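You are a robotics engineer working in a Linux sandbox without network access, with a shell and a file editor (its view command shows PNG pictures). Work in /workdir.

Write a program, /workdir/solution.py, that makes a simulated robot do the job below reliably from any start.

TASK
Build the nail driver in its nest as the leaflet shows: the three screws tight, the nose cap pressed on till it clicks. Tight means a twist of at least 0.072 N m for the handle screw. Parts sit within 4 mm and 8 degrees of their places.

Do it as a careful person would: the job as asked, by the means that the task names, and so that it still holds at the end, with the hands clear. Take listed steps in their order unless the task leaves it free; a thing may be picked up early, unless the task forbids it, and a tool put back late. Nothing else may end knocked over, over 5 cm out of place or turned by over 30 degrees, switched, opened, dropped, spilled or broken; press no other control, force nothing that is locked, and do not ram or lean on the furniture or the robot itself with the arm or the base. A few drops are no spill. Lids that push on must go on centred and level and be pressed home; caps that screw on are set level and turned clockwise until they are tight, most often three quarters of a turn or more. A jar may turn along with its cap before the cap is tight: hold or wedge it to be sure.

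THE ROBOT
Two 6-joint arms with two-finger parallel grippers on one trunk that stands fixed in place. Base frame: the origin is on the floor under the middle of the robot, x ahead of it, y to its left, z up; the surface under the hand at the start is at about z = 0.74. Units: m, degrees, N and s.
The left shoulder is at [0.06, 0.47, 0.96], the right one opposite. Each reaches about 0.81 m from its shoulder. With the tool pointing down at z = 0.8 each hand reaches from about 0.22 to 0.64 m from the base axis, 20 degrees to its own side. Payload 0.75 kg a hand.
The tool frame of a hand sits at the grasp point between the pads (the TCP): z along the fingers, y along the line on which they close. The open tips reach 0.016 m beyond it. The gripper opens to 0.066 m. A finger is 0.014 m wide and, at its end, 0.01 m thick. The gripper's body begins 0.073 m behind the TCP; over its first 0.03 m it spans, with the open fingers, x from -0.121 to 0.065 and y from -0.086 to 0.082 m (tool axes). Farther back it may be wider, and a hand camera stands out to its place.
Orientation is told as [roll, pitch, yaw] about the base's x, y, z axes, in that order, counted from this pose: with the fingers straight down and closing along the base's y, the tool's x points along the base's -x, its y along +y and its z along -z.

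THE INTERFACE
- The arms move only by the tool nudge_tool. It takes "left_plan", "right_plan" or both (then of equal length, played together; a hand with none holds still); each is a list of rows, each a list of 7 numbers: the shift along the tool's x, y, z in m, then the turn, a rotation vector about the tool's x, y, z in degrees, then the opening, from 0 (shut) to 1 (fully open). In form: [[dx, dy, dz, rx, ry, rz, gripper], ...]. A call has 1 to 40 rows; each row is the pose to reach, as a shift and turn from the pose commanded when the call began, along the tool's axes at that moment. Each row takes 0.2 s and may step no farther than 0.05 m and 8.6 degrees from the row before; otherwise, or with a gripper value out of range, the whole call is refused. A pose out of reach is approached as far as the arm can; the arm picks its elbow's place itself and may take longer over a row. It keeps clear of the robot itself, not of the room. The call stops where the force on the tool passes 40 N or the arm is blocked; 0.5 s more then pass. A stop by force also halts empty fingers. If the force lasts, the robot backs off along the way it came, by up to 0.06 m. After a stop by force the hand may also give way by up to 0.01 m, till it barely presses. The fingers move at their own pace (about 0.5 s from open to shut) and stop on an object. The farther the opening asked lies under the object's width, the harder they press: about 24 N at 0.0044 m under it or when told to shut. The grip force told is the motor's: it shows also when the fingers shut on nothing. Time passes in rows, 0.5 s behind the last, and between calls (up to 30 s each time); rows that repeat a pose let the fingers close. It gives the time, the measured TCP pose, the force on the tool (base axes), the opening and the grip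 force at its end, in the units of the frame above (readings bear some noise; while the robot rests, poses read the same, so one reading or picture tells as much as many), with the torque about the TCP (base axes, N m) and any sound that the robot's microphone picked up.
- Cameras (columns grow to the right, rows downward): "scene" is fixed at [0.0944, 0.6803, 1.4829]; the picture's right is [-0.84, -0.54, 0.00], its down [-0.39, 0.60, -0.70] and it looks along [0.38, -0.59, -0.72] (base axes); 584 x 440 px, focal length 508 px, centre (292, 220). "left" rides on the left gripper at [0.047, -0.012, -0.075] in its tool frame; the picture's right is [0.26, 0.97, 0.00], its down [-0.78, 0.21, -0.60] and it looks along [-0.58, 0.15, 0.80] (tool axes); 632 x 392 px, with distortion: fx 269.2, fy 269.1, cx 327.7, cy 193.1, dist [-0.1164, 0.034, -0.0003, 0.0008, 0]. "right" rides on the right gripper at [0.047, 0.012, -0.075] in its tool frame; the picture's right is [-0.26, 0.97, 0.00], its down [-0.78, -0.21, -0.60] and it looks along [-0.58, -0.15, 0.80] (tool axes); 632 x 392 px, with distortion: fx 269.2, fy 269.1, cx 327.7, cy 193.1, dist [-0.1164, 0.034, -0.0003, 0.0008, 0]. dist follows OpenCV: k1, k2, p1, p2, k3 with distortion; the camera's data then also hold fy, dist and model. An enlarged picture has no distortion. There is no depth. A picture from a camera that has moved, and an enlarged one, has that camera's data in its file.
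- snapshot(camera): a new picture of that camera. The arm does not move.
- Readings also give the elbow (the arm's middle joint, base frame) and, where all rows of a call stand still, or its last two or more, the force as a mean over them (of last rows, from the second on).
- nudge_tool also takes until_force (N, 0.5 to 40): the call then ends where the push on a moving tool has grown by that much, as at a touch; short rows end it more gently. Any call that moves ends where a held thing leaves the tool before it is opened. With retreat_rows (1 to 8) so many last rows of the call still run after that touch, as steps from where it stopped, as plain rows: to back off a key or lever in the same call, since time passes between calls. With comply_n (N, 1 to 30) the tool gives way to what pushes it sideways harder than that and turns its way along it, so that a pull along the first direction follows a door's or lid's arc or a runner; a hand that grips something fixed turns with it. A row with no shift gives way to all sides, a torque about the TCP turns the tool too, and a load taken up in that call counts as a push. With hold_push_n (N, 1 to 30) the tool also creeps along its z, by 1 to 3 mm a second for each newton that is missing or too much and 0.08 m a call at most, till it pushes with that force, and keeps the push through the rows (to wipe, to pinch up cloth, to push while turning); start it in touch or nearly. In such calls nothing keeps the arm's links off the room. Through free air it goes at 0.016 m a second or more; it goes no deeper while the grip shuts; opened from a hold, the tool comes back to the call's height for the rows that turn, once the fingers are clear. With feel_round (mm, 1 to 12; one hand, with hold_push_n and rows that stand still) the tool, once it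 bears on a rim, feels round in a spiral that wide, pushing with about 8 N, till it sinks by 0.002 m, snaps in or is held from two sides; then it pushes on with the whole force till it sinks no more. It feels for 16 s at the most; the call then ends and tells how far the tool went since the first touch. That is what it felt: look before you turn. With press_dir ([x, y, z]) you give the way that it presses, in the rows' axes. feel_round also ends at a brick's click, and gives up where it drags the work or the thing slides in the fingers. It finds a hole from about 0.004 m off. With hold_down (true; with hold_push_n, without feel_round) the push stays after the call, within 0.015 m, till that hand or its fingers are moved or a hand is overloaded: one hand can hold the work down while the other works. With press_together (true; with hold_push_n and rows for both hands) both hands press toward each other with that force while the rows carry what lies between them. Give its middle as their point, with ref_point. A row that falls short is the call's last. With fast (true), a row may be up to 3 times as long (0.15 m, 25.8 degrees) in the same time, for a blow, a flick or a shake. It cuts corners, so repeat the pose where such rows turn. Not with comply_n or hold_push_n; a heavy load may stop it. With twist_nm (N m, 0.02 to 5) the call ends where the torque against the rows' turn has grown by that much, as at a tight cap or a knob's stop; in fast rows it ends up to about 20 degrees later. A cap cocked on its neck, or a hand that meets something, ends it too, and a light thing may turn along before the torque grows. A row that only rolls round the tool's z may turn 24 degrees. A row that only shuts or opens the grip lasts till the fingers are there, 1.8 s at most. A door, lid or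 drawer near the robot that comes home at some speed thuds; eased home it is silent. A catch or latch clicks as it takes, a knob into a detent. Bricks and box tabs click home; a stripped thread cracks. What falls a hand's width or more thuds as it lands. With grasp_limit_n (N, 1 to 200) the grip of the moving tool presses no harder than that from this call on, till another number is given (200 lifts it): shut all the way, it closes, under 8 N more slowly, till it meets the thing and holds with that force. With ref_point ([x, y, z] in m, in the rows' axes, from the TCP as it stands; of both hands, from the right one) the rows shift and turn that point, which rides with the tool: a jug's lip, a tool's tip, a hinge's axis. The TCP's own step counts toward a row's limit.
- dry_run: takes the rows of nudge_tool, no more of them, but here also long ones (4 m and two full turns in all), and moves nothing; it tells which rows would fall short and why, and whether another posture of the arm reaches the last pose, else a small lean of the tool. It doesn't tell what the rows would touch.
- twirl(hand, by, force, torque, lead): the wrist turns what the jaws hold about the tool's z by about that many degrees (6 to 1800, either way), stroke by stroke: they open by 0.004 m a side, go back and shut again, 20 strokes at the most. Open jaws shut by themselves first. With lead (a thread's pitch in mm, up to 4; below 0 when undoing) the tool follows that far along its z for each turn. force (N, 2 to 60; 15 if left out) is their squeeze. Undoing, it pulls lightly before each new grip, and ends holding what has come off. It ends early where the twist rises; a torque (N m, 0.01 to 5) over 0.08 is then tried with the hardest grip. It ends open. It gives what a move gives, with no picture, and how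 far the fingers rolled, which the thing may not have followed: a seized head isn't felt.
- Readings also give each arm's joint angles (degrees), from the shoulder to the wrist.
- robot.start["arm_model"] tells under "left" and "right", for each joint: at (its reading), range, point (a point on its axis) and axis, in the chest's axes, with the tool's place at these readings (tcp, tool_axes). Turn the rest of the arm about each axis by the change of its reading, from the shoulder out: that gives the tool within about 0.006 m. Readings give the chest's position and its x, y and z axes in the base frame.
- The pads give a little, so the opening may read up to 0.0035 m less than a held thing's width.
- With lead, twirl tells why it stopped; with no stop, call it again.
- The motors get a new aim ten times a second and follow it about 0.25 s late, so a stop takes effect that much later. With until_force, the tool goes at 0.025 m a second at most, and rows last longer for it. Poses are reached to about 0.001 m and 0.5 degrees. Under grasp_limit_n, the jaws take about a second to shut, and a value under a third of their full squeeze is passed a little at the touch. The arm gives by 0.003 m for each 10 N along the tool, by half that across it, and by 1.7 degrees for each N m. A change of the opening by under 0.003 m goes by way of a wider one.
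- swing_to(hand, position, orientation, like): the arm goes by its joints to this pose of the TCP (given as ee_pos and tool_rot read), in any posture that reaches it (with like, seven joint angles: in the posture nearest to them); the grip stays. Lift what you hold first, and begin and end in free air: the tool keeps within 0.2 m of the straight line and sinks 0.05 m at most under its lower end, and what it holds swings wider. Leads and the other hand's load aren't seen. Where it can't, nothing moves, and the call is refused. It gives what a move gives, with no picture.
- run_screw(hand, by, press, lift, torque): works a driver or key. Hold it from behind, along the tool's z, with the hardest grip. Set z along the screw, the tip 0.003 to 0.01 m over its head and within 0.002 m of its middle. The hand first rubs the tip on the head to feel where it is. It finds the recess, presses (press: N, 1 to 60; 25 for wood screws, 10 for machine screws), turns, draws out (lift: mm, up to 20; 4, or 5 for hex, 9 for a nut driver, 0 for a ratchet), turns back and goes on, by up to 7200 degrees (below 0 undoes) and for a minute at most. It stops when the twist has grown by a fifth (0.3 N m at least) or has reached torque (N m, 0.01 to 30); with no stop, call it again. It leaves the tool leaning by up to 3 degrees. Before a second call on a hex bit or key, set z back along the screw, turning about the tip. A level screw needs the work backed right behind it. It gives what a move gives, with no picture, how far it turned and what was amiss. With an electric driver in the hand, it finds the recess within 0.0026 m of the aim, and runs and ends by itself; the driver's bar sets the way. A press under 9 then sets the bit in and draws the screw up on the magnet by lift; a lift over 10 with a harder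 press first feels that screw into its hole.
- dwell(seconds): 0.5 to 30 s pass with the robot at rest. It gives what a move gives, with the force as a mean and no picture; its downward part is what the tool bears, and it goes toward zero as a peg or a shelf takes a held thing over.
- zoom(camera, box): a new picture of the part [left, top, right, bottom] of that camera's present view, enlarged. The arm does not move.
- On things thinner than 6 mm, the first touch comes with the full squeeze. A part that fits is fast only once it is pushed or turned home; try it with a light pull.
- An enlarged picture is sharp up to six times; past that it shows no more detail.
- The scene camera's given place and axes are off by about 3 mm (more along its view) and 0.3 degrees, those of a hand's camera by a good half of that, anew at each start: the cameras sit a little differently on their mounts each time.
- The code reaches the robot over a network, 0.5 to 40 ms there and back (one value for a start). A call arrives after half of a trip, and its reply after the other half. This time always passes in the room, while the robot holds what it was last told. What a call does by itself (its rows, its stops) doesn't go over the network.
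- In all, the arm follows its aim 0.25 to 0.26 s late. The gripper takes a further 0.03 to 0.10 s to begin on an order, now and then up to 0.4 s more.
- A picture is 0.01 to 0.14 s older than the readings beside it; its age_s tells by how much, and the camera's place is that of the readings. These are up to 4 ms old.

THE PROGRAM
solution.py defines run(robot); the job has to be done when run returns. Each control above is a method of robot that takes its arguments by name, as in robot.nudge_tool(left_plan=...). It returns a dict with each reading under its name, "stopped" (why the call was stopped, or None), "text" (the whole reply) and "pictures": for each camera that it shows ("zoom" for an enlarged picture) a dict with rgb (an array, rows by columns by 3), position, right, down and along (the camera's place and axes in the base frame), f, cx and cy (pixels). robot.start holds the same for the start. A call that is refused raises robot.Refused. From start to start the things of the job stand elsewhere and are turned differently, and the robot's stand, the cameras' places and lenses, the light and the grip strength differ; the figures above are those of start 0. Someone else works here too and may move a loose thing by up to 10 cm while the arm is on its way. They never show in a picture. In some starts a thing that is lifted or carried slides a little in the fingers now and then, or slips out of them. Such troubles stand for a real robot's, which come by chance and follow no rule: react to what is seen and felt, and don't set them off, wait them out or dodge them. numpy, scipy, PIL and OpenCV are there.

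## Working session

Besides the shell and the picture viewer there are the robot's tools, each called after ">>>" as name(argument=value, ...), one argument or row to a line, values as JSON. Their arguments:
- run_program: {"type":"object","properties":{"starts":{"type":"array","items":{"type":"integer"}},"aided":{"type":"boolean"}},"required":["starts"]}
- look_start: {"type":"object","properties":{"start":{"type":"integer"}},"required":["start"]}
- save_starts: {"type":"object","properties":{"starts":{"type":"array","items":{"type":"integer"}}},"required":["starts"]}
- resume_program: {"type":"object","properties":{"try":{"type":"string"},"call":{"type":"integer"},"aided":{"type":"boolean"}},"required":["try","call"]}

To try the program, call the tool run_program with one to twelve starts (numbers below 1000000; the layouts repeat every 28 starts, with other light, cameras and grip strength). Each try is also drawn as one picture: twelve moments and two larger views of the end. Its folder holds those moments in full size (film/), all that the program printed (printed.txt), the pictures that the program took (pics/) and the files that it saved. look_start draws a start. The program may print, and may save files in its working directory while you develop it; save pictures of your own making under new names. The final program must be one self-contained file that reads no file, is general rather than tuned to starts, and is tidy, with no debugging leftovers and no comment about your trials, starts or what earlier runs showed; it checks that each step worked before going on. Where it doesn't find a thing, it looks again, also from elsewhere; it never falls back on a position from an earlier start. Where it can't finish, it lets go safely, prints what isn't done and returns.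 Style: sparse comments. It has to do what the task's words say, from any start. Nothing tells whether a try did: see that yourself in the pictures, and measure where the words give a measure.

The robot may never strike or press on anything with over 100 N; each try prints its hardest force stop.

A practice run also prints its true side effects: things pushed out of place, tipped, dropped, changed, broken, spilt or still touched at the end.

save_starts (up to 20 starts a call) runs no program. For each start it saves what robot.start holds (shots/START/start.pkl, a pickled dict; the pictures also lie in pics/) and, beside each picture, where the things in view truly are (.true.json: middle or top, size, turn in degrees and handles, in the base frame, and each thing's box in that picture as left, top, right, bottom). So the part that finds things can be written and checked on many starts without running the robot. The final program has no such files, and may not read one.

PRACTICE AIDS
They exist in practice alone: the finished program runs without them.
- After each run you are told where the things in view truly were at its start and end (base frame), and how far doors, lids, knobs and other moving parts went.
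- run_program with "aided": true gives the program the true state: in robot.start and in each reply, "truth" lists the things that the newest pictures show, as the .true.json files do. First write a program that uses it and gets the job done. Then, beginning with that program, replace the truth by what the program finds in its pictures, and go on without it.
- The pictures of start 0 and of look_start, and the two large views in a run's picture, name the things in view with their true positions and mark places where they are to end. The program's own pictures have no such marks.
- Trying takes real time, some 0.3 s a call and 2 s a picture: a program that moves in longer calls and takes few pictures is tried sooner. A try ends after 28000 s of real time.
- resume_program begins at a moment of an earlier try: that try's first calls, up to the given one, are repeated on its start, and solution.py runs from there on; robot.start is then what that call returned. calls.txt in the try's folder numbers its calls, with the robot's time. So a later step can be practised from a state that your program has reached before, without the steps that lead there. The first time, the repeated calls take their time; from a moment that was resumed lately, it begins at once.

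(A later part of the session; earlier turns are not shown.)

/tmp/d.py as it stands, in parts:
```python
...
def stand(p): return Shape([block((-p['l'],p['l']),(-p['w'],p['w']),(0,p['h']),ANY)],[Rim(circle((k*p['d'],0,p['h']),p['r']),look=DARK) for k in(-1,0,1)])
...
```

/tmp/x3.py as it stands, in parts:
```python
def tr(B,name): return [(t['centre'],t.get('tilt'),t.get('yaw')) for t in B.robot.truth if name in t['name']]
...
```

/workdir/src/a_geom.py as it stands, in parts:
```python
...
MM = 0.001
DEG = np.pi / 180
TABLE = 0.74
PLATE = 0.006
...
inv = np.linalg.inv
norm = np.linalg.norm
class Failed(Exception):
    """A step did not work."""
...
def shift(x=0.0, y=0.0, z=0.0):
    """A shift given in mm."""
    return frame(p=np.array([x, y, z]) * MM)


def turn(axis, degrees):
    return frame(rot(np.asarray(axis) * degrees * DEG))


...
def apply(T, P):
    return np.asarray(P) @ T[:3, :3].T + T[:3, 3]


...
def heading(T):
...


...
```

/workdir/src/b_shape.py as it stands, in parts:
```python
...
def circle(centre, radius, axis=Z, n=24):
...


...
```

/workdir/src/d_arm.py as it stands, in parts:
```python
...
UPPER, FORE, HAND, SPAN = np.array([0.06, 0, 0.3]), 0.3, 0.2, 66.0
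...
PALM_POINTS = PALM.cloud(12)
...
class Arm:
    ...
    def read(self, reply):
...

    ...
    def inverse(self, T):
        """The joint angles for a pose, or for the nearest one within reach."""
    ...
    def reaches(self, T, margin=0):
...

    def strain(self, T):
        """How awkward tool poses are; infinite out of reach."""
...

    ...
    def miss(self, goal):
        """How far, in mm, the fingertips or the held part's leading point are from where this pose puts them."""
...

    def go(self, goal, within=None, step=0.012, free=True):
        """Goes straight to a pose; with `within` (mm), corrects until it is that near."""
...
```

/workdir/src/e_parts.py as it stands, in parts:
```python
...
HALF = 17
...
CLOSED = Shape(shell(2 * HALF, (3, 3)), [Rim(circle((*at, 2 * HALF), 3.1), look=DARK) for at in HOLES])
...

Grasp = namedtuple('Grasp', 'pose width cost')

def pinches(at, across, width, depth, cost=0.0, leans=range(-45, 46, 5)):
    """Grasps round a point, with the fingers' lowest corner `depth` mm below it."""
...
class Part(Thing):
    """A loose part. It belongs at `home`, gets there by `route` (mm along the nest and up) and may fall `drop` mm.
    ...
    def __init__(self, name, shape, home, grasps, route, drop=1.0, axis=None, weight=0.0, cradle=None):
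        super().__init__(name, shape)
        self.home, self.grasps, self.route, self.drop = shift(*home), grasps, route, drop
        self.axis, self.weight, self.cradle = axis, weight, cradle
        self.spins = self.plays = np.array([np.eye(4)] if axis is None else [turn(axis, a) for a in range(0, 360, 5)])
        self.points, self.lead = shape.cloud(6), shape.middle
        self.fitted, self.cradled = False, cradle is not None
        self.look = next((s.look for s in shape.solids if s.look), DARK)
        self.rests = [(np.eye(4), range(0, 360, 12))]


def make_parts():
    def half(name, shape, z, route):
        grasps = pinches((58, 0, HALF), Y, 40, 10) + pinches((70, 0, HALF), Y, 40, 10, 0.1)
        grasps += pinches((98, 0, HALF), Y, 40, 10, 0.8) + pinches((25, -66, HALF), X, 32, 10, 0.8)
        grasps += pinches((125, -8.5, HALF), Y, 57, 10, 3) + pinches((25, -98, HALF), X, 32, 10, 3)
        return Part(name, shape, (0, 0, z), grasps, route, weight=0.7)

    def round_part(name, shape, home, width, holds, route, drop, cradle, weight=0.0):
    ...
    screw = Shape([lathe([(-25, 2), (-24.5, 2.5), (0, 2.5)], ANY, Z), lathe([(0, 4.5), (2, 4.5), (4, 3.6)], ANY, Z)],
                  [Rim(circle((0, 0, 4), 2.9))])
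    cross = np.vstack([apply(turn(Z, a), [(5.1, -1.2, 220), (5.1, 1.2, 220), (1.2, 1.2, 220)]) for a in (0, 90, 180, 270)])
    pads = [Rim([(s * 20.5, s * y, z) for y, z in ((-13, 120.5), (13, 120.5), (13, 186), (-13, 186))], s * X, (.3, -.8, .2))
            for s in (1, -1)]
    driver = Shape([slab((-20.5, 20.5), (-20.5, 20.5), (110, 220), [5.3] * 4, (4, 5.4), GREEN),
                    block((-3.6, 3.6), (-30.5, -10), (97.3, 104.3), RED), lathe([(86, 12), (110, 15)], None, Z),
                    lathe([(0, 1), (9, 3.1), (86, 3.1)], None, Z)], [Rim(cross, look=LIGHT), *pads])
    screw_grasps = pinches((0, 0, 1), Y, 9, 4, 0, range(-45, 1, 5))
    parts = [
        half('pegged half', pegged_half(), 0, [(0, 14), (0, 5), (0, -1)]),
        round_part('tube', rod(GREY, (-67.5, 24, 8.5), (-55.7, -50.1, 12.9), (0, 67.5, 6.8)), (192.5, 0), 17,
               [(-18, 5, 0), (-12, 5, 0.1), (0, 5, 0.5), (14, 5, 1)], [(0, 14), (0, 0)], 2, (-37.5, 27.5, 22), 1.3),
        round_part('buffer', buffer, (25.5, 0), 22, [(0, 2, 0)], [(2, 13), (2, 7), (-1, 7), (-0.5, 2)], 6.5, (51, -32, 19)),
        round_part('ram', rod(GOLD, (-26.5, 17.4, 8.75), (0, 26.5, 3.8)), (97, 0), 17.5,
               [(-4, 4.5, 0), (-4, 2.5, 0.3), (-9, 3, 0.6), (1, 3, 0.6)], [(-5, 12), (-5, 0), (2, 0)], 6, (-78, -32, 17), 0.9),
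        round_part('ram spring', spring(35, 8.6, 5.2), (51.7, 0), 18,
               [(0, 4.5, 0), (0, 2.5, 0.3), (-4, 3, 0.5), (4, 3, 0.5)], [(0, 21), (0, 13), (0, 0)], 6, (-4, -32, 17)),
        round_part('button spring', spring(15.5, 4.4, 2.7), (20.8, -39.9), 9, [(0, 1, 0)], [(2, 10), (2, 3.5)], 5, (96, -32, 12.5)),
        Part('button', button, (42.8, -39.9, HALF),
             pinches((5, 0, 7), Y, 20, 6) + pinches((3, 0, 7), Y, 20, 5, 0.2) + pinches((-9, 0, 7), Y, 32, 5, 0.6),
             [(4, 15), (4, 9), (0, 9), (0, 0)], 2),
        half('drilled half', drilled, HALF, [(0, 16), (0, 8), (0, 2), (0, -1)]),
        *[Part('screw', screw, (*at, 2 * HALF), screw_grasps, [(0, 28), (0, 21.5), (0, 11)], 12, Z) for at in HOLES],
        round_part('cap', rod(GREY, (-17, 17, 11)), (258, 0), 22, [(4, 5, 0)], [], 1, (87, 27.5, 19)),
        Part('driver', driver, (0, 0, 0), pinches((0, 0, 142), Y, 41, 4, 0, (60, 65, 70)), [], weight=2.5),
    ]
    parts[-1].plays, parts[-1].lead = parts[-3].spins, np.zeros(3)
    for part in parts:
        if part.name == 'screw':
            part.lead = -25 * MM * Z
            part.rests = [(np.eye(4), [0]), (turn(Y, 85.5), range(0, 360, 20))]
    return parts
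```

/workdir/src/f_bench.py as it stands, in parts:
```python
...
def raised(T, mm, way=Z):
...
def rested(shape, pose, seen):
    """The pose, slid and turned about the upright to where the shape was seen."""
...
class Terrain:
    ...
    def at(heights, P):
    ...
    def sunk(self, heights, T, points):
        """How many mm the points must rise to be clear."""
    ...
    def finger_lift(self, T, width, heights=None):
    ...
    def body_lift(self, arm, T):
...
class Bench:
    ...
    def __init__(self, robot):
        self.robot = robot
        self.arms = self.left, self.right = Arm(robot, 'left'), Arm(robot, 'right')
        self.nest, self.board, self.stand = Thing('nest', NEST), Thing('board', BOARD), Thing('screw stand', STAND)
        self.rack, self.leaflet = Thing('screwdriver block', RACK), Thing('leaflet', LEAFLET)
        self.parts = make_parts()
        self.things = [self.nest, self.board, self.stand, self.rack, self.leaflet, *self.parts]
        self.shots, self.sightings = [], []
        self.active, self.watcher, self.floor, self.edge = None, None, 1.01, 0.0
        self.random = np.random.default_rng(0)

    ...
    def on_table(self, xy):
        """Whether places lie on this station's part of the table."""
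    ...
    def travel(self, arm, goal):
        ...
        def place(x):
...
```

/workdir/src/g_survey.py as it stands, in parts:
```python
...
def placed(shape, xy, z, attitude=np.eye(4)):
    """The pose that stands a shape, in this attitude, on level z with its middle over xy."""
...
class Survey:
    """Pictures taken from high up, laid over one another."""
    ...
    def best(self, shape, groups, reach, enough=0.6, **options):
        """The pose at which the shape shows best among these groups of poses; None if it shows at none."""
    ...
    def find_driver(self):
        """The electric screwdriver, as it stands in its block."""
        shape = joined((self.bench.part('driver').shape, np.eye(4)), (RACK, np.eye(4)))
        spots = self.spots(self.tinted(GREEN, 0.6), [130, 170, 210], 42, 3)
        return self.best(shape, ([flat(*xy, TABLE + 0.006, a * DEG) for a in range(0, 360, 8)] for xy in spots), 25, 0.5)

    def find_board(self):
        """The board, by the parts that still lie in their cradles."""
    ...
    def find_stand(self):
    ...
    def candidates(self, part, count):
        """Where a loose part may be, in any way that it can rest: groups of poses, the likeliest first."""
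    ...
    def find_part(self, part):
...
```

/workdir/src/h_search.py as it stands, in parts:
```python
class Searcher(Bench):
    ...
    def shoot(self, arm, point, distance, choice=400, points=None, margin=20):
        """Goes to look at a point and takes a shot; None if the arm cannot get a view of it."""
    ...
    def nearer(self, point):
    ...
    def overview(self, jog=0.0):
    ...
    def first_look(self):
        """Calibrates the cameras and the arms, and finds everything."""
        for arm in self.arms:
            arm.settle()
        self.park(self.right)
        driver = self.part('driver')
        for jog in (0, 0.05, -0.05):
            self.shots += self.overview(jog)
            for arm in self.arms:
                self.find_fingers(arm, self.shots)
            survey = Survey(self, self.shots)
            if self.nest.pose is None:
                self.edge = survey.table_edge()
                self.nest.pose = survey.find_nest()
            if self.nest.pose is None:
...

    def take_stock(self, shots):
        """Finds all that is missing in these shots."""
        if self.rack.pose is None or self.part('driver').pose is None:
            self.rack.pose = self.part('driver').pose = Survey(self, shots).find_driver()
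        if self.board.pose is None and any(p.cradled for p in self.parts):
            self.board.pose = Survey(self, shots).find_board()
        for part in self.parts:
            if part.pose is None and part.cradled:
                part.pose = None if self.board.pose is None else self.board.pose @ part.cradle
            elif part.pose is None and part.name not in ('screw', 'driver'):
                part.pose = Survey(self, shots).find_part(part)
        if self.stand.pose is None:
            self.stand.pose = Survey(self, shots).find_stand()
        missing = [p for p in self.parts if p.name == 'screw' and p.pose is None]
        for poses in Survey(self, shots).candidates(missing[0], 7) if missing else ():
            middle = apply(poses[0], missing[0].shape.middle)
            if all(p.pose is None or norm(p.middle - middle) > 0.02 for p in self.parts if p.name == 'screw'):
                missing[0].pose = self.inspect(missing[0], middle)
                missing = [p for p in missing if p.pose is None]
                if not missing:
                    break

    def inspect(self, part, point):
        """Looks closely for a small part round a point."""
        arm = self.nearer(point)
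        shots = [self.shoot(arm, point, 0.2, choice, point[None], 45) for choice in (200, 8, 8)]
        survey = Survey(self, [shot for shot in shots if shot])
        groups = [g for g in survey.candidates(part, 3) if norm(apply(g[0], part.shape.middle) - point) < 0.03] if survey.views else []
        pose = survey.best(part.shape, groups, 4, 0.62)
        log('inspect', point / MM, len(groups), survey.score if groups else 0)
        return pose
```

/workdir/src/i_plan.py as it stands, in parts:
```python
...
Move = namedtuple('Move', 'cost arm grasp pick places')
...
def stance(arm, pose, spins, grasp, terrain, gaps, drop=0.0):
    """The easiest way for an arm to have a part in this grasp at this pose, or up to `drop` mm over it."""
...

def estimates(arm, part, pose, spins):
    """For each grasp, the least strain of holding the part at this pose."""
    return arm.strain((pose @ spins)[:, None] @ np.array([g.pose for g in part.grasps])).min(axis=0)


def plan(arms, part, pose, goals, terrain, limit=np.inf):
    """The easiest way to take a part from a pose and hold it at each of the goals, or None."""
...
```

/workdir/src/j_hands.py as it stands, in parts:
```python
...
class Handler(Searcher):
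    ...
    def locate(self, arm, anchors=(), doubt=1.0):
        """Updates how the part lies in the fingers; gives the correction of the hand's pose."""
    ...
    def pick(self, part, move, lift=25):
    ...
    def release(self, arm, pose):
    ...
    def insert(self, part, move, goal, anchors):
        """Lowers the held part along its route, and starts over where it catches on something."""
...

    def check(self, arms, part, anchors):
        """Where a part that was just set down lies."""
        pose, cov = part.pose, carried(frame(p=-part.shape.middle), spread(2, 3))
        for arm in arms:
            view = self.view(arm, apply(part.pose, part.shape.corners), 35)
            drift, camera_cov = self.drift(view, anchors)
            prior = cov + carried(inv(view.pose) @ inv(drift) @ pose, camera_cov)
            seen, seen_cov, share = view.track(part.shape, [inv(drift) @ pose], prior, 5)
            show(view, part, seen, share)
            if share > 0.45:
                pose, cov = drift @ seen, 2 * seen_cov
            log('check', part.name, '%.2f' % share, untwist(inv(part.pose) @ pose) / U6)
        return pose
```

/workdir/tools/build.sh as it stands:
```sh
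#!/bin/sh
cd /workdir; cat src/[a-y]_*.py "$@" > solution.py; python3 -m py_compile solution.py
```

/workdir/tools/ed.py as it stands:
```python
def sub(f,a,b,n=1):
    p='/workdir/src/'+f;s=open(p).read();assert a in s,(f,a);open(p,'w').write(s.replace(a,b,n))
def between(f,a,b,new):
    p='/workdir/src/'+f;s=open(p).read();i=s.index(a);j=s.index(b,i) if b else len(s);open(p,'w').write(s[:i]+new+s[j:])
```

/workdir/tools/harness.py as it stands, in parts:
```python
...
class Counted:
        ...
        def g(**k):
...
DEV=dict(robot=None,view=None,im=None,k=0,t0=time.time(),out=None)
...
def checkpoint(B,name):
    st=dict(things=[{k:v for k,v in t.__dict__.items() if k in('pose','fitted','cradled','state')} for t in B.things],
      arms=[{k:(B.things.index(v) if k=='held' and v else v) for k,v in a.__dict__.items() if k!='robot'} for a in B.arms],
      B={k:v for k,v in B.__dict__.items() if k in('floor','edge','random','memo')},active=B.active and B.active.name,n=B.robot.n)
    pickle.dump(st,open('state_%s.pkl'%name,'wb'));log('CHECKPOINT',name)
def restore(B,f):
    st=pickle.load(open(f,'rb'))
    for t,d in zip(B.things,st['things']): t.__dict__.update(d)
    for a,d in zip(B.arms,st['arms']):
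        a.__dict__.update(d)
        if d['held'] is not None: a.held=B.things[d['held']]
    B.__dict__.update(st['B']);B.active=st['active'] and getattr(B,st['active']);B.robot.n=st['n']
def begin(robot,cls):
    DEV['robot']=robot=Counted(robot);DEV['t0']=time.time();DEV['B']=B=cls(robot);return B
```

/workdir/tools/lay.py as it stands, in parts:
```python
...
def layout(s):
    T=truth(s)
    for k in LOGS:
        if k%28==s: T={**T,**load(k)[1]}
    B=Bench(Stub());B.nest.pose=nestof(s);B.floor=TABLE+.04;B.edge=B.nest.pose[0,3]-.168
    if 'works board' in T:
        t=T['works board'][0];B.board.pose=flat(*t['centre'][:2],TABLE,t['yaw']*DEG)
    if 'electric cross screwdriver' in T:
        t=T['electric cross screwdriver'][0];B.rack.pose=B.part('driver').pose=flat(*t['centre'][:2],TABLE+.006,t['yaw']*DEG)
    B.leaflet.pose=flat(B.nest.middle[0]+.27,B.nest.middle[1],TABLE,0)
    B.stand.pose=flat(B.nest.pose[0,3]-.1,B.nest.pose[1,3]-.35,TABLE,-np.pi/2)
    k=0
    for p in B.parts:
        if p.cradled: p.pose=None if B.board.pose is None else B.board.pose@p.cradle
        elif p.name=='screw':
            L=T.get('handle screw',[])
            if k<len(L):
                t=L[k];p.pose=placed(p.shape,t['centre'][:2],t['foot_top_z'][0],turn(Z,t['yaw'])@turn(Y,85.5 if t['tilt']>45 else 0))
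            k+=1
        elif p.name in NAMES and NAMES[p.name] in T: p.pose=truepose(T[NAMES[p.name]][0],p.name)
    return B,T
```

```bash
cd /workdir; cat > /tmp/p2.py <<'EOF'
exec(open('/workdir/tools/ed.py').read())
between('h_search.py','    def take_stock(self, shots):',None,'''    def take_stock(self, shots):
        """Finds all that is missing in these shots."""
        if self.driver.pose is None and not self.held(self.driver):
            self.rack.pose = self.driver.pose = Survey(self, shots).find_driver()
        if self.board.pose is None and any(p.cradled for p in self.parts):
            self.board.pose = Survey(self, shots).find_board()
        for part in self.missing():
            if part.cradled:
                part.pose = None if self.board.pose is None else self.board.pose @ part.cradle
            elif part in self.halves:
                part.pose = Survey(self, shots).find_part(part)
        if self.stand.pose is None:
            self.stand.pose = Survey(self, shots).find_stand()
        small = [p for p in self.missing() if not p.cradled and p not in (*self.halves, self.driver)]
        for name in dict.fromkeys(p.name for p in small):
            alike, tried = [p for p in small if p.name == name], []
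            for poses in Survey(self, shots).candidates(alike[0], 7):
                middle = apply(poses[0], alike[0].shape.middle)
                if alike and all(norm(point - middle) > 0.02 for point in tried):
                    alike[0].pose = self.inspect(alike[0], middle)
                    tried.append(middle if alike[0].pose is None else alike[0].middle)
                    alike = [p for p in alike if p.pose is None]

    def held(self, part):
        return any(arm.held is part for arm in self.arms)

    def missing(self):
        return [p for p in self.parts if p.pose is None and not p.fitted and not self.held(p)]

    def inspect(self, part, point):
        """Looks closely for a small part round a point."""
        arm, size = self.nearer(point), np.ptp(part.shape.corners) / MM
        shots = [self.shoot(arm, point, 0.2, choice, point[None], 30 + size / 2) for choice in (200, 8, 8)]
        survey = Survey(self, [shot for shot in shots if shot])
        groups = survey.candidates(part, 3) if survey.views else []
        groups = [g for g in groups if norm(apply(g[0], part.shape.middle) - point) < (15 + size / 2) * MM]
        pose = survey.best(part.shape, groups, max(4, size / 7), 0.62)
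        log('inspect', part.name, point / MM, len(groups), '%.2f' % (survey.score if groups else 0), pose is not None and pose[2, 2].round(1))
        return pose

    def find(self, part, near):
        """Looks for a part round a place, then all over the table."""
        log('FIND', part.name, near / MM)
        for jog in (None, 0.04, -0.04):
            for thing in [self.board] + [p for p in self.parts if p.cradled] if part.cradled else [part]:
                thing.pose = None
            if jog is None:
                spots = [(near[0] + x, near[1] + y, TABLE) for x, y in ((0, 0), (.06, 0), (0, .06), (-.06, 0), (0, -.06))]
                shots = [shot for shot in (self.shoot(self.nearer(near), spot, 0.32) for spot in spots) if shot]
            else:
                shots = self.overview(jog)
            if shots:
                self.take_stock(shots)
            if part.pose is not None:
                return
        raise Failed('the %s was not found' % part.name)
''')
sub('h_search.py',"        driver = self.part('driver')\n","        driver = self.driver\n")
sub('f_bench.py',"        self.things = [self.nest,","""        self.halves, self.screws = [self.parts[0], self.parts[7]], self.parts[8:11]
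        self.cap, self.driver = self.parts[11:]
        self.things = [self.nest,""")
sub('g_survey.py',"self.bench.part('driver').shape","self.bench.driver.shape")
sub('j_hands.py','    def check(self, arms, part, anchors):','''    def set_down(self, part, move, pose):
        """Stands the held part on a level place."""
        arm, pose = move.arm, pose @ move.places[0].spin
        self.travel(arm, raised(pose, 25) @ inv(arm.hold))
        self.locate(arm)
        arm.go(raised(pose, 5) @ inv(arm.hold), 1.0)
        self.locate(arm, doubt=0.5)
        log('set down', *DEV['held'])
        arm.go(raised(pose, -1) @ inv(arm.hold), step=0.002, free=False)
        log('set down', arm.miss(pose @ inv(arm.hold)))
        self.release(arm, rested(part.shape, pose, arm.pose @ arm.hold))

    def check(self, arms, part, anchors):''')
sub('e_parts.py',"""    screw_grasps = pinches((0, 0, 1), Y, 9, 4, 0, range(-45, 1, 5))
""","""    screw_grasps = pinches((0, 0, 1), Y, 9, 4, 0, range(-45, 1, 5))
    screw_grasps += [Grasp(turn(Y, -90) @ g.pose, 9, 1.0) for g in pinches((1, 0, 0), Y, 9, 3, 0, (30, 35, 40)) if g.pose[0, 2] < 0]
""")
EOF
python3 /tmp/p2.py
cat > src/m_job.py <<'EOF'

# ---------------------------------------------------------------- the job

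class Builder(Handler):
    """Follows the leaflet."""

    def footprint(self):
        """Points on the table plan that the work will cover."""
        half, tube = self.parts[:2]
        points = [apply(half.home, half.points), apply(tube.home, tube.points), apply(shift(35) @ self.cap.home, self.cap.points)]
        return cKDTree(apply(self.nest.pose, np.vstack(points))[:, :2])

    def stopover(self, part, goal):
        """A free and level place for a part on its way to a goal, and the move that takes it there."""
        terrain, work, options = self.terrain(part), self.footprint(), []
        for _ in range(500):
            xy = self.nest.middle[:2] + self.random.normal(size=2) * (0.1, 0.14)
            ground = terrain.at(terrain.exact, xy)
            pose = placed(part.shape, xy, TABLE + PLATE * (ground > TABLE + MM), turn(Z, self.random.uniform(0, 360)))
            points = apply(pose, part.points)
            room = (points[::4, None] + circle((0, 0, 0), 0.014, n=8)).reshape(-1, 3)
            if (np.ptp(terrain.at(terrain.exact, room)) < MM and terrain.at(terrain.wide, room).max() < TABLE + PLATE + MM
                    and self.on_table(room - 0.02 * X).all() and work.query(points[:, :2])[0].min() > 0.038):
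                options.append((effort(self.arms, part, part.pose, pose) + effort(self.arms, part, pose, goal), pose))
        for cost, pose in sorted(options, key=lambda o: o[0])[:12]:
            move = np.isfinite(cost) and plan(self.arms, part, part.pose, [pose], terrain)
            if move and move.places[0].lift == 0:
                return cost, pose, move
        return np.inf, None, None

    def put_aside(self, part, goal):
        cost, pose, move = self.stopover(part, goal)
        log('ASIDE', part.name, '%.1f' % cost, move and (move.arm.name, apply(inv(self.nest.pose) @ pose, part.shape.middle) / MM))
        if move is None:
            raise Failed('the %s is out of reach' % part.name)
        self.pick(part, move)
        self.set_down(part, move, pose)
        log('TRUTH', tr(part))
        near, part.pose = part.middle, None
        part.pose = None if part in self.halves else self.inspect(part, near)
        if part.pose is None:
            self.find(part, near)

    def persist(self, part, step, tries=6):
        """Repeats a step with a part until it says that it has worked."""
        for _ in range(tries):
            try:
                if part.pose is None:
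                    self.find(part, self.nest.middle)
                if step():
                    return
            except Lost:
                log('LOST', part.name, tr(part))
                self.find(part, self.active.pose[:3, 3] if part.pose is None else part.middle)
        raise Failed('the %s would not go into its place' % part.name)

    def clear_away(self, screw):
        if self.footprint().query(apply(screw.pose, screw.points)[:, :2])[0].min() > 0.024:
            return True
        self.put_aside(screw, self.nest.pose @ screw.home)
        return False

    def assign_holes(self):
        screws = [s for s in self.screws if not s.fitted]
        known = [s for s in screws if s.pose is not None]
        homes = min(itertools.permutations(s.home for s in screws), key=lambda homes: sum(
            min(effort(self.arms, s, s.pose, self.nest.pose @ home), 10) for s, home in zip(screws, homes) if s in known))
        for screw, home in zip(screws, homes):
            screw.home = home

    def fit(self, part):
        half = self.halves[0]
        goal = (self.nest if part is half else half).pose @ part.home
        move = plan(self.arms, part, part.pose, [goal], self.terrain(part))
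        log('PLAN', part.name, move and (move.arm.name, round(float(move.cost), 2), move.pick.gap, round(float(move.places[0].lift), 1), move.pick.tool[2, :3], move.places[0].tool[2, :3]))
        if move is None:
            self.put_aside(part, goal)
            return False
        self.pick(part, move)
        seen = self.insert(part, move, goal, [self.nest] + [half] * (part is not half))
        log('TRUTH', tr(part))
        if part is half:
            half.pose = rested(half.shape, half.pose, seen)
        elif part.name == 'screw':
            part.pose = raised(goal, 4.8)
        part.fitted = True
        return True

    def build(self):
        self.first_look()
        log('FOUND', [t.name for t in self.things if t.pose is None])
        checkpoint(self, 'looked')
        self.assign_holes()
        for screw in self.screws:
            self.persist(screw, lambda: self.clear_away(screw))
        for part in self.parts[:8]:
            checkpoint(self, part.name.replace(' ', '_'))
            self.persist(part, lambda: self.fit(part))
        self.close_up()
        for k, screw in enumerate(self.screws):
            checkpoint(self, 'screw%d' % k)
            self.assign_holes()
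            self.persist(screw, lambda: self.fit(screw))
        checkpoint(self, 'driver')

    def close_up(self):
        """From here on the two halves are one thing, and hide what is inside."""
        half = self.halves[0]
        half.shape, half.relief = CLOSED, (None, [])
        for part in self.parts[2:6] + self.halves[1:]:
            part.pose = None
EOF
cat >> src/i_plan.py <<'EOF'


def effort(arms, part, pose, goal):
    """The least that taking a part from a pose to a goal can cost."""
    costs = np.array([g.cost for g in part.grasps])
    return min((costs + estimates(arm, part, pose, part.spins) + estimates(arm, part, goal, part.plays)).min() for arm in arms)
EOF
python3 - <<'EOF'
s=open('/workdir/tools/harness.py').read()
s=s.replace("if k in('pose','fitted','cradled','state')","if k in('pose','fitted','cradled','state','home')")
s=s.replace("B.robot.n=st['n']","B.robot.n=st['n']\n    if B.parts[7].fitted: B.close_up()")
s+='''def tr(part):
    name={'pegged half':'pegged','drilled half':'drilled','ram':'brass','button':'release','screw':'handle screw','driver':'electric','tube':'nail tube'}.get(part.name,part.name)
    return [(t['centre'],t.get('tilt'),t.get('yaw')) for t in DEV['robot'].truth if name in t['name'] and 'centre' in t]
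'''
open('/workdir/tools/harness.py','w').write(s)
EOF
cat > tools/main_dev.py <<'EOF'
def run(robot):
    B=begin(robot,Builder)
    try: B.build()
    except Exception: log(traceback.format_exc())
EOF
cat > /tmp/a2.py <<'EOF'
exec(open('/workdir/tools/lay.py').read())
def log(*a): print(*a)
import time
for s in (21,15,10,11,19,8):
    B,T=layout(s);B.__class__=Builder;N=B.nest.pose
    B.assign_holes()
    for p in B.parts[:11]:
        if p.pose is None or p.name not in('screw','buffer','button','drilled half'): continue
        t=time.time();m=plan(B.arms,p,p.pose,[N@p.home],B.terrain(p));t1=time.time()
        c,pose,mv=B.stopover(p,N@p.home)
        print(s,p.name,p.pose[2,2].round(1),m and (m.arm.name,round(m.cost,1),m.pick.tool[2,:3],m.places[0].tool[2,:3]),'%.1f'%c,mv and (mv.arm.name,apply(inv(N)@pose,p.shape.middle)/MM),'%.1f %.1f'%(t1-t,time.time()-t1),flush=True)
EOF
python3 /tmp/a2.py
```

```text
21 button 1.0 None 3.7 ('right', array([302.82,  65.15,   1.  ])) 2.8 0.6
21 drilled half 1.0 ('left', np.float64(0.3), array([-0.09,  0.  , -1.  ]), array([-0.09,  0.  , -1.  ])) 0.2 ('left', array([-116.21,  -30.56,    2.5 ])) 0.0 0.4
21 screw 0.1 None inf None 0.5 5.2
21 screw 1.0 ('left', np.float64(0.0), array([ 0.,  0., -1.]), array([ 0.,  0., -1.])) 0.0 ('left', array([-277.73,  -58.23,    8.5 ])) 0.2 0.6
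21 screw 1.0 ('left', np.float64(0.5), array([-0.26,  0.  , -0.97]), array([-0.26,  0.  , -0.97])) 0.4 ('right', array([148.22, -81.85,  14.5 ])) 0.0 0.6
15 buffer 1.0 ('right', np.float64(3.9), array([ 0.5 ,  0.  , -0.87]), array([ 0.41,  0.57, -0.71])) 0.5 ('right', array([141.29, -89.85,  11.  ])) 2.7 0.3
15 button 1.0 ('left', np.float64(0.6), array([-0.26,  0.  , -0.97]), array([-0.26,  0.  , -0.97])) 0.5 ('left', array([-271.1 ,  -99.68,    1.  ])) 0.0 0.2
15 drilled half 1.0 ('left', np.float64(0.0), array([ 0.,  0., -1.]), array([ 0.,  0., -1.])) inf None 0.0 0.3
15 screw 1.0 ('left', np.float64(0.6), array([-0.26,  0.  , -0.97]), array([-0.26,  0.  , -0.97])) 0.2 ('right', array([144.41, -96.06,  14.5 ])) 0.1 0.4
15 screw 1.0 ('left', np.float64(0.0), array([ 0.,  0., -1.]), array([ 0.,  0., -1.])) 0.0 ('left', array([-51.24,  52.04,   8.5 ])) 0.2 0.5
15 screw 1.0 None inf None 0.2 2.5
10 button 1.0 ('right', np.float64(0.2), array([-0.09,  0.  , -1.  ]), array([-0.09,  0.  , -1.  ])) 0.1 ('right', array([269.12, 106.44,   1.  ])) 0.3 0.3
10 drilled half 1.0 ('left', np.float64(0.2), array([ 0.09,  0.  , -1.  ]), array([ 0.09,  0.  , -1.  ])) 0.2 ('left', array([-63.24,  78.54,   2.5 ])) 0.0 0.3
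10 screw 1.0 ('left', np.float64(0.3), array([-0.17,  0.  , -0.98]), array([-0.17,  0.  , -0.98])) 0.3 ('left', array([-50.46,   8.75,   8.5 ])) 0.1 0.6
10 screw 1.0 ('right', np.float64(0.0), array([ 0.,  0., -1.]), array([ 0.,  0., -1.])) 0.0 ('right', array([ 466.91, -122.27,    8.5 ])) 0.2 0.6
10 screw 1.0 ('right', np.float64(0.1), array([-0.09,  0.  , -1.  ]), array([-0.09,  0.  , -1.  ])) 0.1 ('right', array([246.87, -92.29,   8.5 ])) 0.1 0.7
11 buffer 1.0 ('right', np.float64(0.0), array([ 0.,  0., -1.]), array([ 0.,  0., -1.])) 0.0 ('right', array([233.52, -90.12,   5.  ])) 1.9 0.5
11 button 1.0 ('right', np.float64(0.3), array([-0.17,  0.  , -0.98]), array([-0.17,  0.  , -0.98])) 0.3 ('right', array([232.04, -90.54,   1.  ])) 0.0 0.4
11 drilled half 1.0 None inf None 0.0 0.3
11 screw 1.0 ('right', np.float64(0.0), array([ 0.,  0., -1.]), array([ 0.,  0., -1.])) 0.0 ('right', array([ 466.91, -122.27,    8.5 ])) 0.2 0.5
11 screw 1.0 ('right', np.float64(0.0), array([ 0.,  0., -1.]), array([ 0.,  0., -1.])) 0.0 ('right', array([246.87, -92.29,   8.5 ])) 0.3 0.6
11 screw 1.0 ('right', np.float64(0.0), array([ 0.,  0., -1.]), array([ 0.,  0., -1.])) 0.0 ('right', array([85.51, 66.25,  8.5 ])) 0.2 0.6
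19 button 1.0 None 2.5 ('right', array([221.88,  63.73,   1.  ])) 1.8 0.3
19 drilled half 1.0 ('right', np.float64(2.6), array([ 0.34,  0.  , -0.94]), array([ 0.34,  0.  , -0.94])) 7.0 ('left', array([-130.89,  122.89,    2.5 ])) 0.0 0.4
19 screw 1.0 ('right', np.float64(0.2), array([-0.17,  0.  , -0.98]), array([-0.17,  0.  , -0.98])) 0.2 ('right', array([356.38,  13.  ,   8.5 ])) 0.1 0.5
19 screw 1.0 ('right', np.float64(0.0), array([ 0.,  0., -1.]), array([ 0.,  0., -1.])) 0.0 ('right', array([ 466.91, -122.27,    8.5 ])) 0.3 0.6
19 screw 1.0 ('right', np.float64(0.0), array([ 0.,  0., -1.]), array([ 0.,  0., -1.])) 0.0 ('right', array([246.87, -92.29,   8.5 ])) 0.2 0.7
8 buffer 1.0 ('right', np.float64(1.3), array([ 0.26,  0.  , -0.97]), array([ 0.24,  0.34, -0.91])) 0.7 ('right', array([233.52, -90.12,   5.  ])) 0.4 0.4
8 button 1.0 None inf None 0.0 0.3
8 drilled half 1.0 ('left', np.float64(0.0), array([ 0.,  0., -1.]), array([ 0.,  0., -1.])) 0.0 ('left', array([-87.1 ,  54.92,   2.5 ])) 0.0 0.3
8 screw 1.0 ('right', np.float64(0.0), array([ 0.,  0., -1.]), array([ 0.,  0., -1.])) 0.0 ('right', array([ 466.91, -122.27,    8.5 ])) 0.3 0.6
8 screw 1.0 ('left', np.float64(0.1), array([-0.09,  0.  , -1.  ]), array([-0.09,  0.  , -1.  ])) 0.0 ('right', array([ 131.43, -101.6 ,   14.5 ])) 0.1 0.7
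8 screw 1.0 ('left', np.float64(0.0), array([ 0.,  0., -1.]), array([ 0.,  0., -1.])) 0.0 ('left', array([-112.33,  136.63,    8.5 ])) 0.4 0.4
```

```bash
cd /workdir; cat > /tmp/a3.py <<'EOF'
exec(open('/workdir/tools/lay.py').read())
def log(*a): print(*a)
for s,k in ((21,8),(15,10),(11,7),(8,6),(7,6),(13,6),(18,7),(25,7),(26,7)):
    B,T=layout(s);B.__class__=Builder;N=B.nest.pose;p=B.parts[k];terr=B.terrain(p)
    print(s,p.name,p.middle/MM,'yaw',round(heading(p.pose)/DEG),'leaflet',B.leaflet.pose[:2,3]/MM)
    rows=[]
    for arm in B.arms:
        est=estimates(arm,p,p.pose,p.spins)
        for g,e in zip(p.grasps,est):
            if np.isfinite(e):
                tools=p.pose@p.spins@g.pose;Tt=tools[np.argmin(arm.strain(tools))]
                rows.append((e+g.cost,arm.name,Tt[2,:3],arm.reaches(Tt,4),arm.reaches(raised(Tt,45),2),round(terr.finger_lift(Tt,g.width+6),1),round(terr.body_lift(arm,Tt),1),round(terr.sunk(terr.wide,Tt,PALM_POINTS),1),np.round(arm.inverse(Tt)/DEG)))
    for r in sorted(rows,key=lambda r:r[0])[:4]: print('   %.1f'%r[0],*r[1:])
EOF
python3 /tmp/a3.py
```

```text
21 screw [517.   -23.   739.63] yaw 88 leaflet [689.1   72.15]
   1.9 left [ 0.64 -0.17 -0.75] True True 6.7 13.0 10.0 [38. 62. 59. 48. 38. 88.]
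   1.9 left [ 0.64 -0.17 -0.75] True True 6.7 13.0 10.0 [38. 62. 59. 48. 38. 88.]
   2.1 left [ 0.41 -0.26 -0.87] True True 4.7 -24.8 -27.8 [ 43.  61.  53.  16.  39. 116.]
   2.3 left [ 0.49 -0.26 -0.83] True True 4.7 -12.7 -15.7 [ 42.  60.  57.  27.  35. 106.]
15 screw [ 727.  -210.   754.5] yaw 65 leaflet [689.1   72.15]
   2.4 right [-0.64  0.   -0.77] True True -22.0 117.2 114.2 [22. 65. 44. -2. 31.  3.]
   2.4 right [-0.64  0.   -0.77] True True -22.0 117.2 114.2 [22. 65. 44. -2. 31.  3.]
   2.5 right [-0.71  0.   -0.71] True True -22.0 132.5 129.5 [22. 63. 52. -3. 21.  4.]
   2.5 right [-0.71  0.   -0.71] True True -22.0 132.5 129.5 [22. 63. 52. -3. 21.  4.]
11 drilled half [726.84 127.08 748.5 ] yaw 7 leaflet [ 639.1  -127.85]
   3.3 left [ 0.71  0.   -0.71] False True -7.0 -9.1 -12.1 [  33.   72.   36.  -42.   43. -115.]
8 button [609.87 125.68 747.  ] yaw 68 leaflet [639.1   22.15]
7 button [561.77  44.74 747.  ] yaw 49 leaflet [689.1  -77.85]
   2.6 right [ 0.71  0.   -0.71] False False -8.0 19.8 16.8 [ 45.  66.  49.   8.  21. 169.]
   2.6 right [ 0.64  0.   -0.77] False False -8.0 4.6 1.6 [ 45.  69.  40.   5.  31. 173.]
   2.7 right [ 0.64  0.   -0.77] False False -9.0 9.7 6.7 [ 45.  64.  49.   6.  27. 172.]
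   2.7 right [-0.71  0.   -0.71] True True -8.0 -7.5 -10.5 [ 45.  67.  46.   8.  22. -10.]
13 button [645.35 276.03 747.  ] yaw -175 leaflet [689.1  -27.85]
   0.3 left [ 0.26  0.   -0.97] True True -8.0 -69.0 -72.0 [  21.   57.   56.   -8.   54. -150.]
   0.4 left [-0.26  0.   -0.97] True True -8.0 -70.5 -73.5 [21. 58. 54. -8. 55. 29.]
   0.4 left [ 0.34  0.   -0.94] True True -8.0 -65.0 -68.0 [  22.   54.   64.  -12.   46. -146.]
   0.4 left [-0.34  0.   -0.94] True True -8.0 -66.1 -69.1 [ 21.  54.  61. -12.  47.  33.]
18 drilled half [559.91  74.85 748.5 ] yaw 92 leaflet [639.1  -27.85]
   0.6 left [ 0.34  0.   -0.94] True True -7.0 -58.9 -61.9 [ 36.  57.  56.  19.  56. 118.]
   0.6 left [ 0.26  0.   -0.97] True True -7.0 -70.5 -73.5 [ 37.  60.  50.  13.  61. 124.]
   0.6 left [ 0.34  0.   -0.94] True True -7.0 -58.9 -61.9 [ 37.  59.  52.  19.  57. 120.]
   0.7 left [-0.34  0.   -0.94] True True -7.0 -65.1 -68.1 [ 36.  58.  54.  19.  56. -61.]
25 drilled half [657.93 239.83 748.5 ] yaw 102 leaflet [639.1  -27.85]
   0.8 left [ 0.34  0.   -0.94] True True -7.0 -72.9 -75.9 [ 17.  59.  52.  20.  60. 111.]
   0.8 left [ 0.26  0.   -0.97] True True -7.0 -67.1 -70.1 [ 19.  61.  47.  14.  65. 116.]
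   0.8 left [ 0.34  0.   -0.94] True True -7.0 -68.7 -71.7 [ 19.  61.  49.  20.  61. 112.]
   0.8 left [-0.34  0.   -0.94] True True -7.0 -65.1 -68.1 [ 18.  60.  50.  20.  61. -68.]
26 drilled half [551.   109.82 748.5 ] yaw 124 leaflet [ 689.1  -127.85]
   0.3 left [ 0.26  0.   -0.97] True True -7.0 -84.5 -87.5 [ 39.  56.  58.   6.  52. 160.]
   0.3 left [ 0.17  0.   -0.98] True True -7.0 -88.3 -91.3 [ 39.  57.  55.   3.  59. 162.]
   0.3 left [-0.26  0.   -0.97] True True -7.0 -72.2 -75.2 [ 39.  57.  55.   5.  54. -20.]
   0.4 left [ 0.26  0.   -0.97] True True -7.0 -84.5 -87.5 [ 39.  53.  63.   6.  49. 159.]
```

```bash
cd /workdir; python3 tools/mont.py /tmp/m.png 2 1.3 shots/15/pics/000_scene.png shots/11/pics/000_scene.png shots/8/pics/000_scene.png shots/21/pics/000_scene.png
```

```text
(no output)
```

View /tmp/m.png

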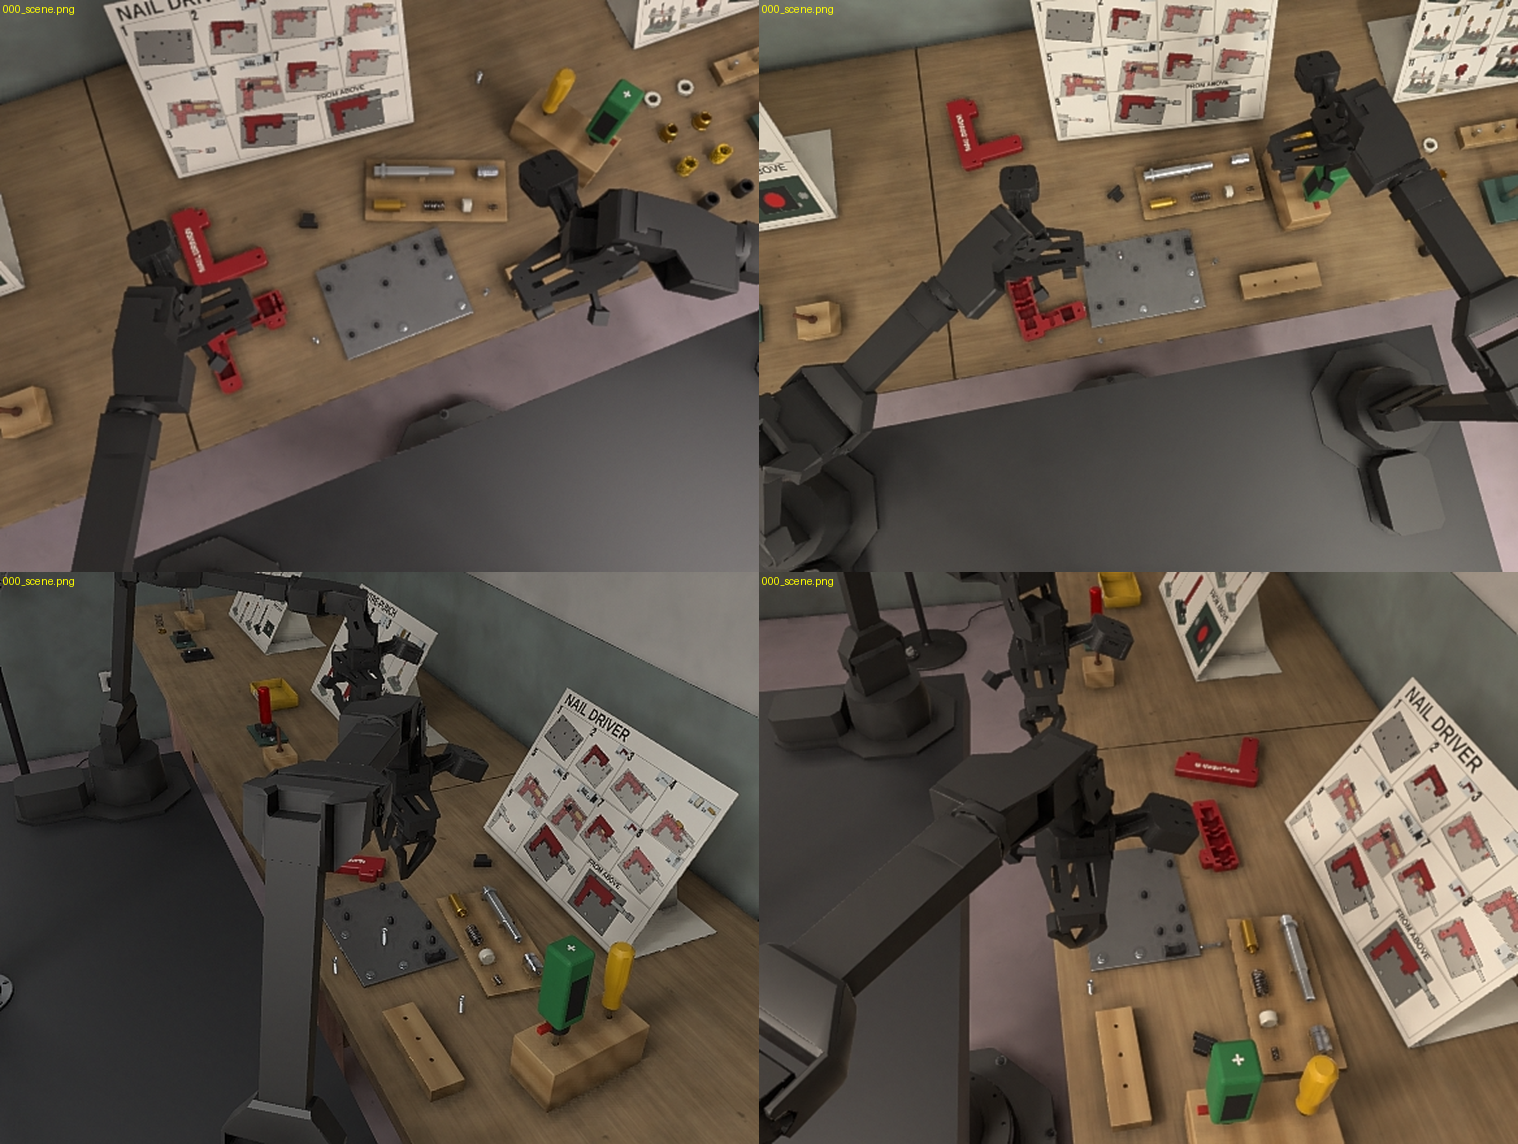

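```bash
cd /workdir; cat > /tmp/p3.py <<'EOF'
exec(open('/workdir/tools/ed.py').read())
between('i_plan.py','def estimates(',None,'''def estimates(arm, grasps, pose, spins, picking):
    """For each grasp, the least strain of holding a part at this pose."""
    tools = np.array([g.skew @ g.pose if picking else g.pose for g in grasps])
    return arm.strain((pose @ spins)[:, None] @ tools).min(axis=0)


def ranked(arms, part, grasps, pose, goals):
    """(least cost, arm, grasp) for all ways to take a part from a pose to goals, the easiest first."""
    options = []
    for arm in arms:
        least = estimates(arm, grasps, pose, part.spins, True)
        least += sum(estimates(arm, grasps, goal, part.plays, False) for goal in goals)
        options += [(cost + g.cost, arm, g) for cost, g in zip(least, grasps)]
    return sorted(options, key=lambda o: o[0])


def plan(arms, part, grasps, goals, terrain):
    """The easiest way to take a part from where it lies and hold it at each of the goals, or None."""
    best, limit = None, np.inf
    for least, arm, grasp in ranked(arms, part, grasps, part.pose, goals):
        if least >= limit:
            break
        gaps = (min(6, (SPAN - grasp.width) / 2), 3) if grasp.skew is STRAIGHT else (10,)
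        stances = [stance(arm, part.pose, part.spins @ grasp.skew, grasp, terrain, gaps)]
        for goal in goals:
            stances.append(stances[-1] and stance(arm, goal, part.plays, grasp, terrain, (3,), part.drop))
        if stances[-1] and grasp.cost + sum(s.cost for s in stances) < limit:
            limit = grasp.cost + sum(s.cost for s in stances)
            best = Move(limit, arm, grasp, stances[0], stances[1:])
    return best
''')
sub('e_parts.py',"Grasp = namedtuple('Grasp', 'pose width cost')","""# A grasp's skew is how the part turns as the fingers shut on it.
STRAIGHT = np.eye(4)
Grasp = namedtuple('Grasp', 'pose width cost skew', defaults=[STRAIGHT])""")
sub('e_parts.py',"""        return Part(name, shape, (0, 0, z), grasps, route, weight=0.7)
""","""        part = Part(name, shape, (0, 0, z), grasps, route, weight=0.7)
        for a in (-24, -12, 12, 24):
            skew = shift(64) @ turn(Z, a) @ shift(-64)
            part.spares += [g._replace(skew=skew) for g in pinches((64, 0, HALF), Y, 40, 10, 1 + abs(a) / 24)]
        return part
""")
sub('e_parts.py',"        self.axis, self.weight, self.cradle = axis, weight, cradle\n","        self.axis, self.weight, self.cradle, self.spares = axis, weight, cradle, list(grasps)\n")
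sub('e_parts.py',"    parts[-1].plays, parts[-1].lead","    parts[6].spares += pinches((-0.3, 0, 7), X, 23.3, 8, 0.3)\n    parts[-1].plays, parts[-1].lead")
sub('m_job.py',"options.append((effort(self.arms, part, part.pose, pose) + effort(self.arms, part, pose, goal), pose))",
 "legs = (part.spares, part.pose, [pose]), (part.grasps, pose, [goal])\n                options.append((sum(ranked(self.arms, part, *leg)[0][0] for leg in legs), pose))")
sub('m_job.py',"plan(self.arms, part, part.pose, [pose], terrain)","plan(self.arms, part, part.spares, [pose], terrain)")
sub('m_job.py',"min(effort(self.arms, s, s.pose, self.nest.pose @ home), 10) for s, home in zip(screws, homes) if s in known))","min(ranked(self.arms, s, s.grasps, s.pose, [self.nest.pose @ home])[0][0], 10)\n            for s, home in zip(screws, homes) if s.pose is not None))")
sub('m_job.py',"        known = [s for s in screws if s.pose is not None]\n","")
sub('m_job.py',"plan(self.arms, part, part.pose, [goal], self.terrain(part))","plan(self.arms, part, part.grasps, [goal], self.terrain(part))")
sub('m_job.py',"for _ in range(500):\n            xy = self.nest.middle[:2] + self.random.normal(size=2) * (0.1, 0.14)","for _ in range(1500):\n            xy = self.nest.middle[:2] + self.random.normal(size=2) * (0.11, 0.16)")
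sub('m_job.py',"""        for cost, pose in sorted(options""","""            if len(options) > 100:
                break
        for cost, pose in sorted(options""")
sub('m_job.py',"options.append((sum(ranked(self.arms, part, *leg)[0][0] for leg in legs), pose))","far = 2 * norm(xy - part.middle[:2]) + 2 * norm(xy - goal[:2, 3])\n                options.append((far + sum(ranked(self.arms, part, *leg)[0][0] for leg in legs), pose))")
EOF
python3 /tmp/p3.py
sed -i "s/t\['foot_top_z'\]\[0\],turn/max(TABLE,t['foot_top_z'][0]),turn/" tools/lay.py
sed -i 's/plan(B.arms,p,p.pose,/plan(B.arms,p,p.grasps,/; s/for s in (21,15,10,11,19,8)/for s in (21,11,19,8,7,13,18,25,26,27)/; s/if p.pose is None or p.name not in.*/if p.pose is None or p.name not in("screw","buffer","button","drilled half"): continue/; s/        c,pose,mv=B.stopover/        if m: continue\n        c,pose,mv=B.stopover/' /tmp/a2.py; python3 /tmp/a2.py
```

```text
21 button 1.0 None 1.5 ('right', array([233.92, -76.81,   1.  ])) 3.7 0.6
11 drilled half 1.0 None 8.2 ('left', array([-197.32,  128.38,    2.5 ])) 0.0 1.0
19 button 1.0 None 3.1 ('right', array([145.66,  86.5 ,   1.  ])) 0.3 0.6
8 button 1.0 None 2.1 ('left', array([-20.8 ,  94.44,   1.  ])) 0.0 0.8
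7 button 1.0 None 3.1 ('left', array([-70.42,  34.98,   1.  ])) 0.0 0.6
13 button 1.0 None 1.5 ('left', array([-166.71,   30.04,    1.  ])) 1.2 0.5
18 drilled half 1.0 None 2.5 ('left', array([-197.32,  128.38,    2.5 ])) 0.0 1.0
25 drilled half 1.0 None 1.9 ('left', array([-110.16,  148.35,    2.5 ])) 0.0 1.0
26 drilled half 1.0 None 3.8 ('left', array([-189.35,   17.28,    2.5 ])) 0.0 1.1
```

```bash
cd /workdir; tools/build.sh tools/harness.py tools/main_dev.py
```

```text
(no output)
```

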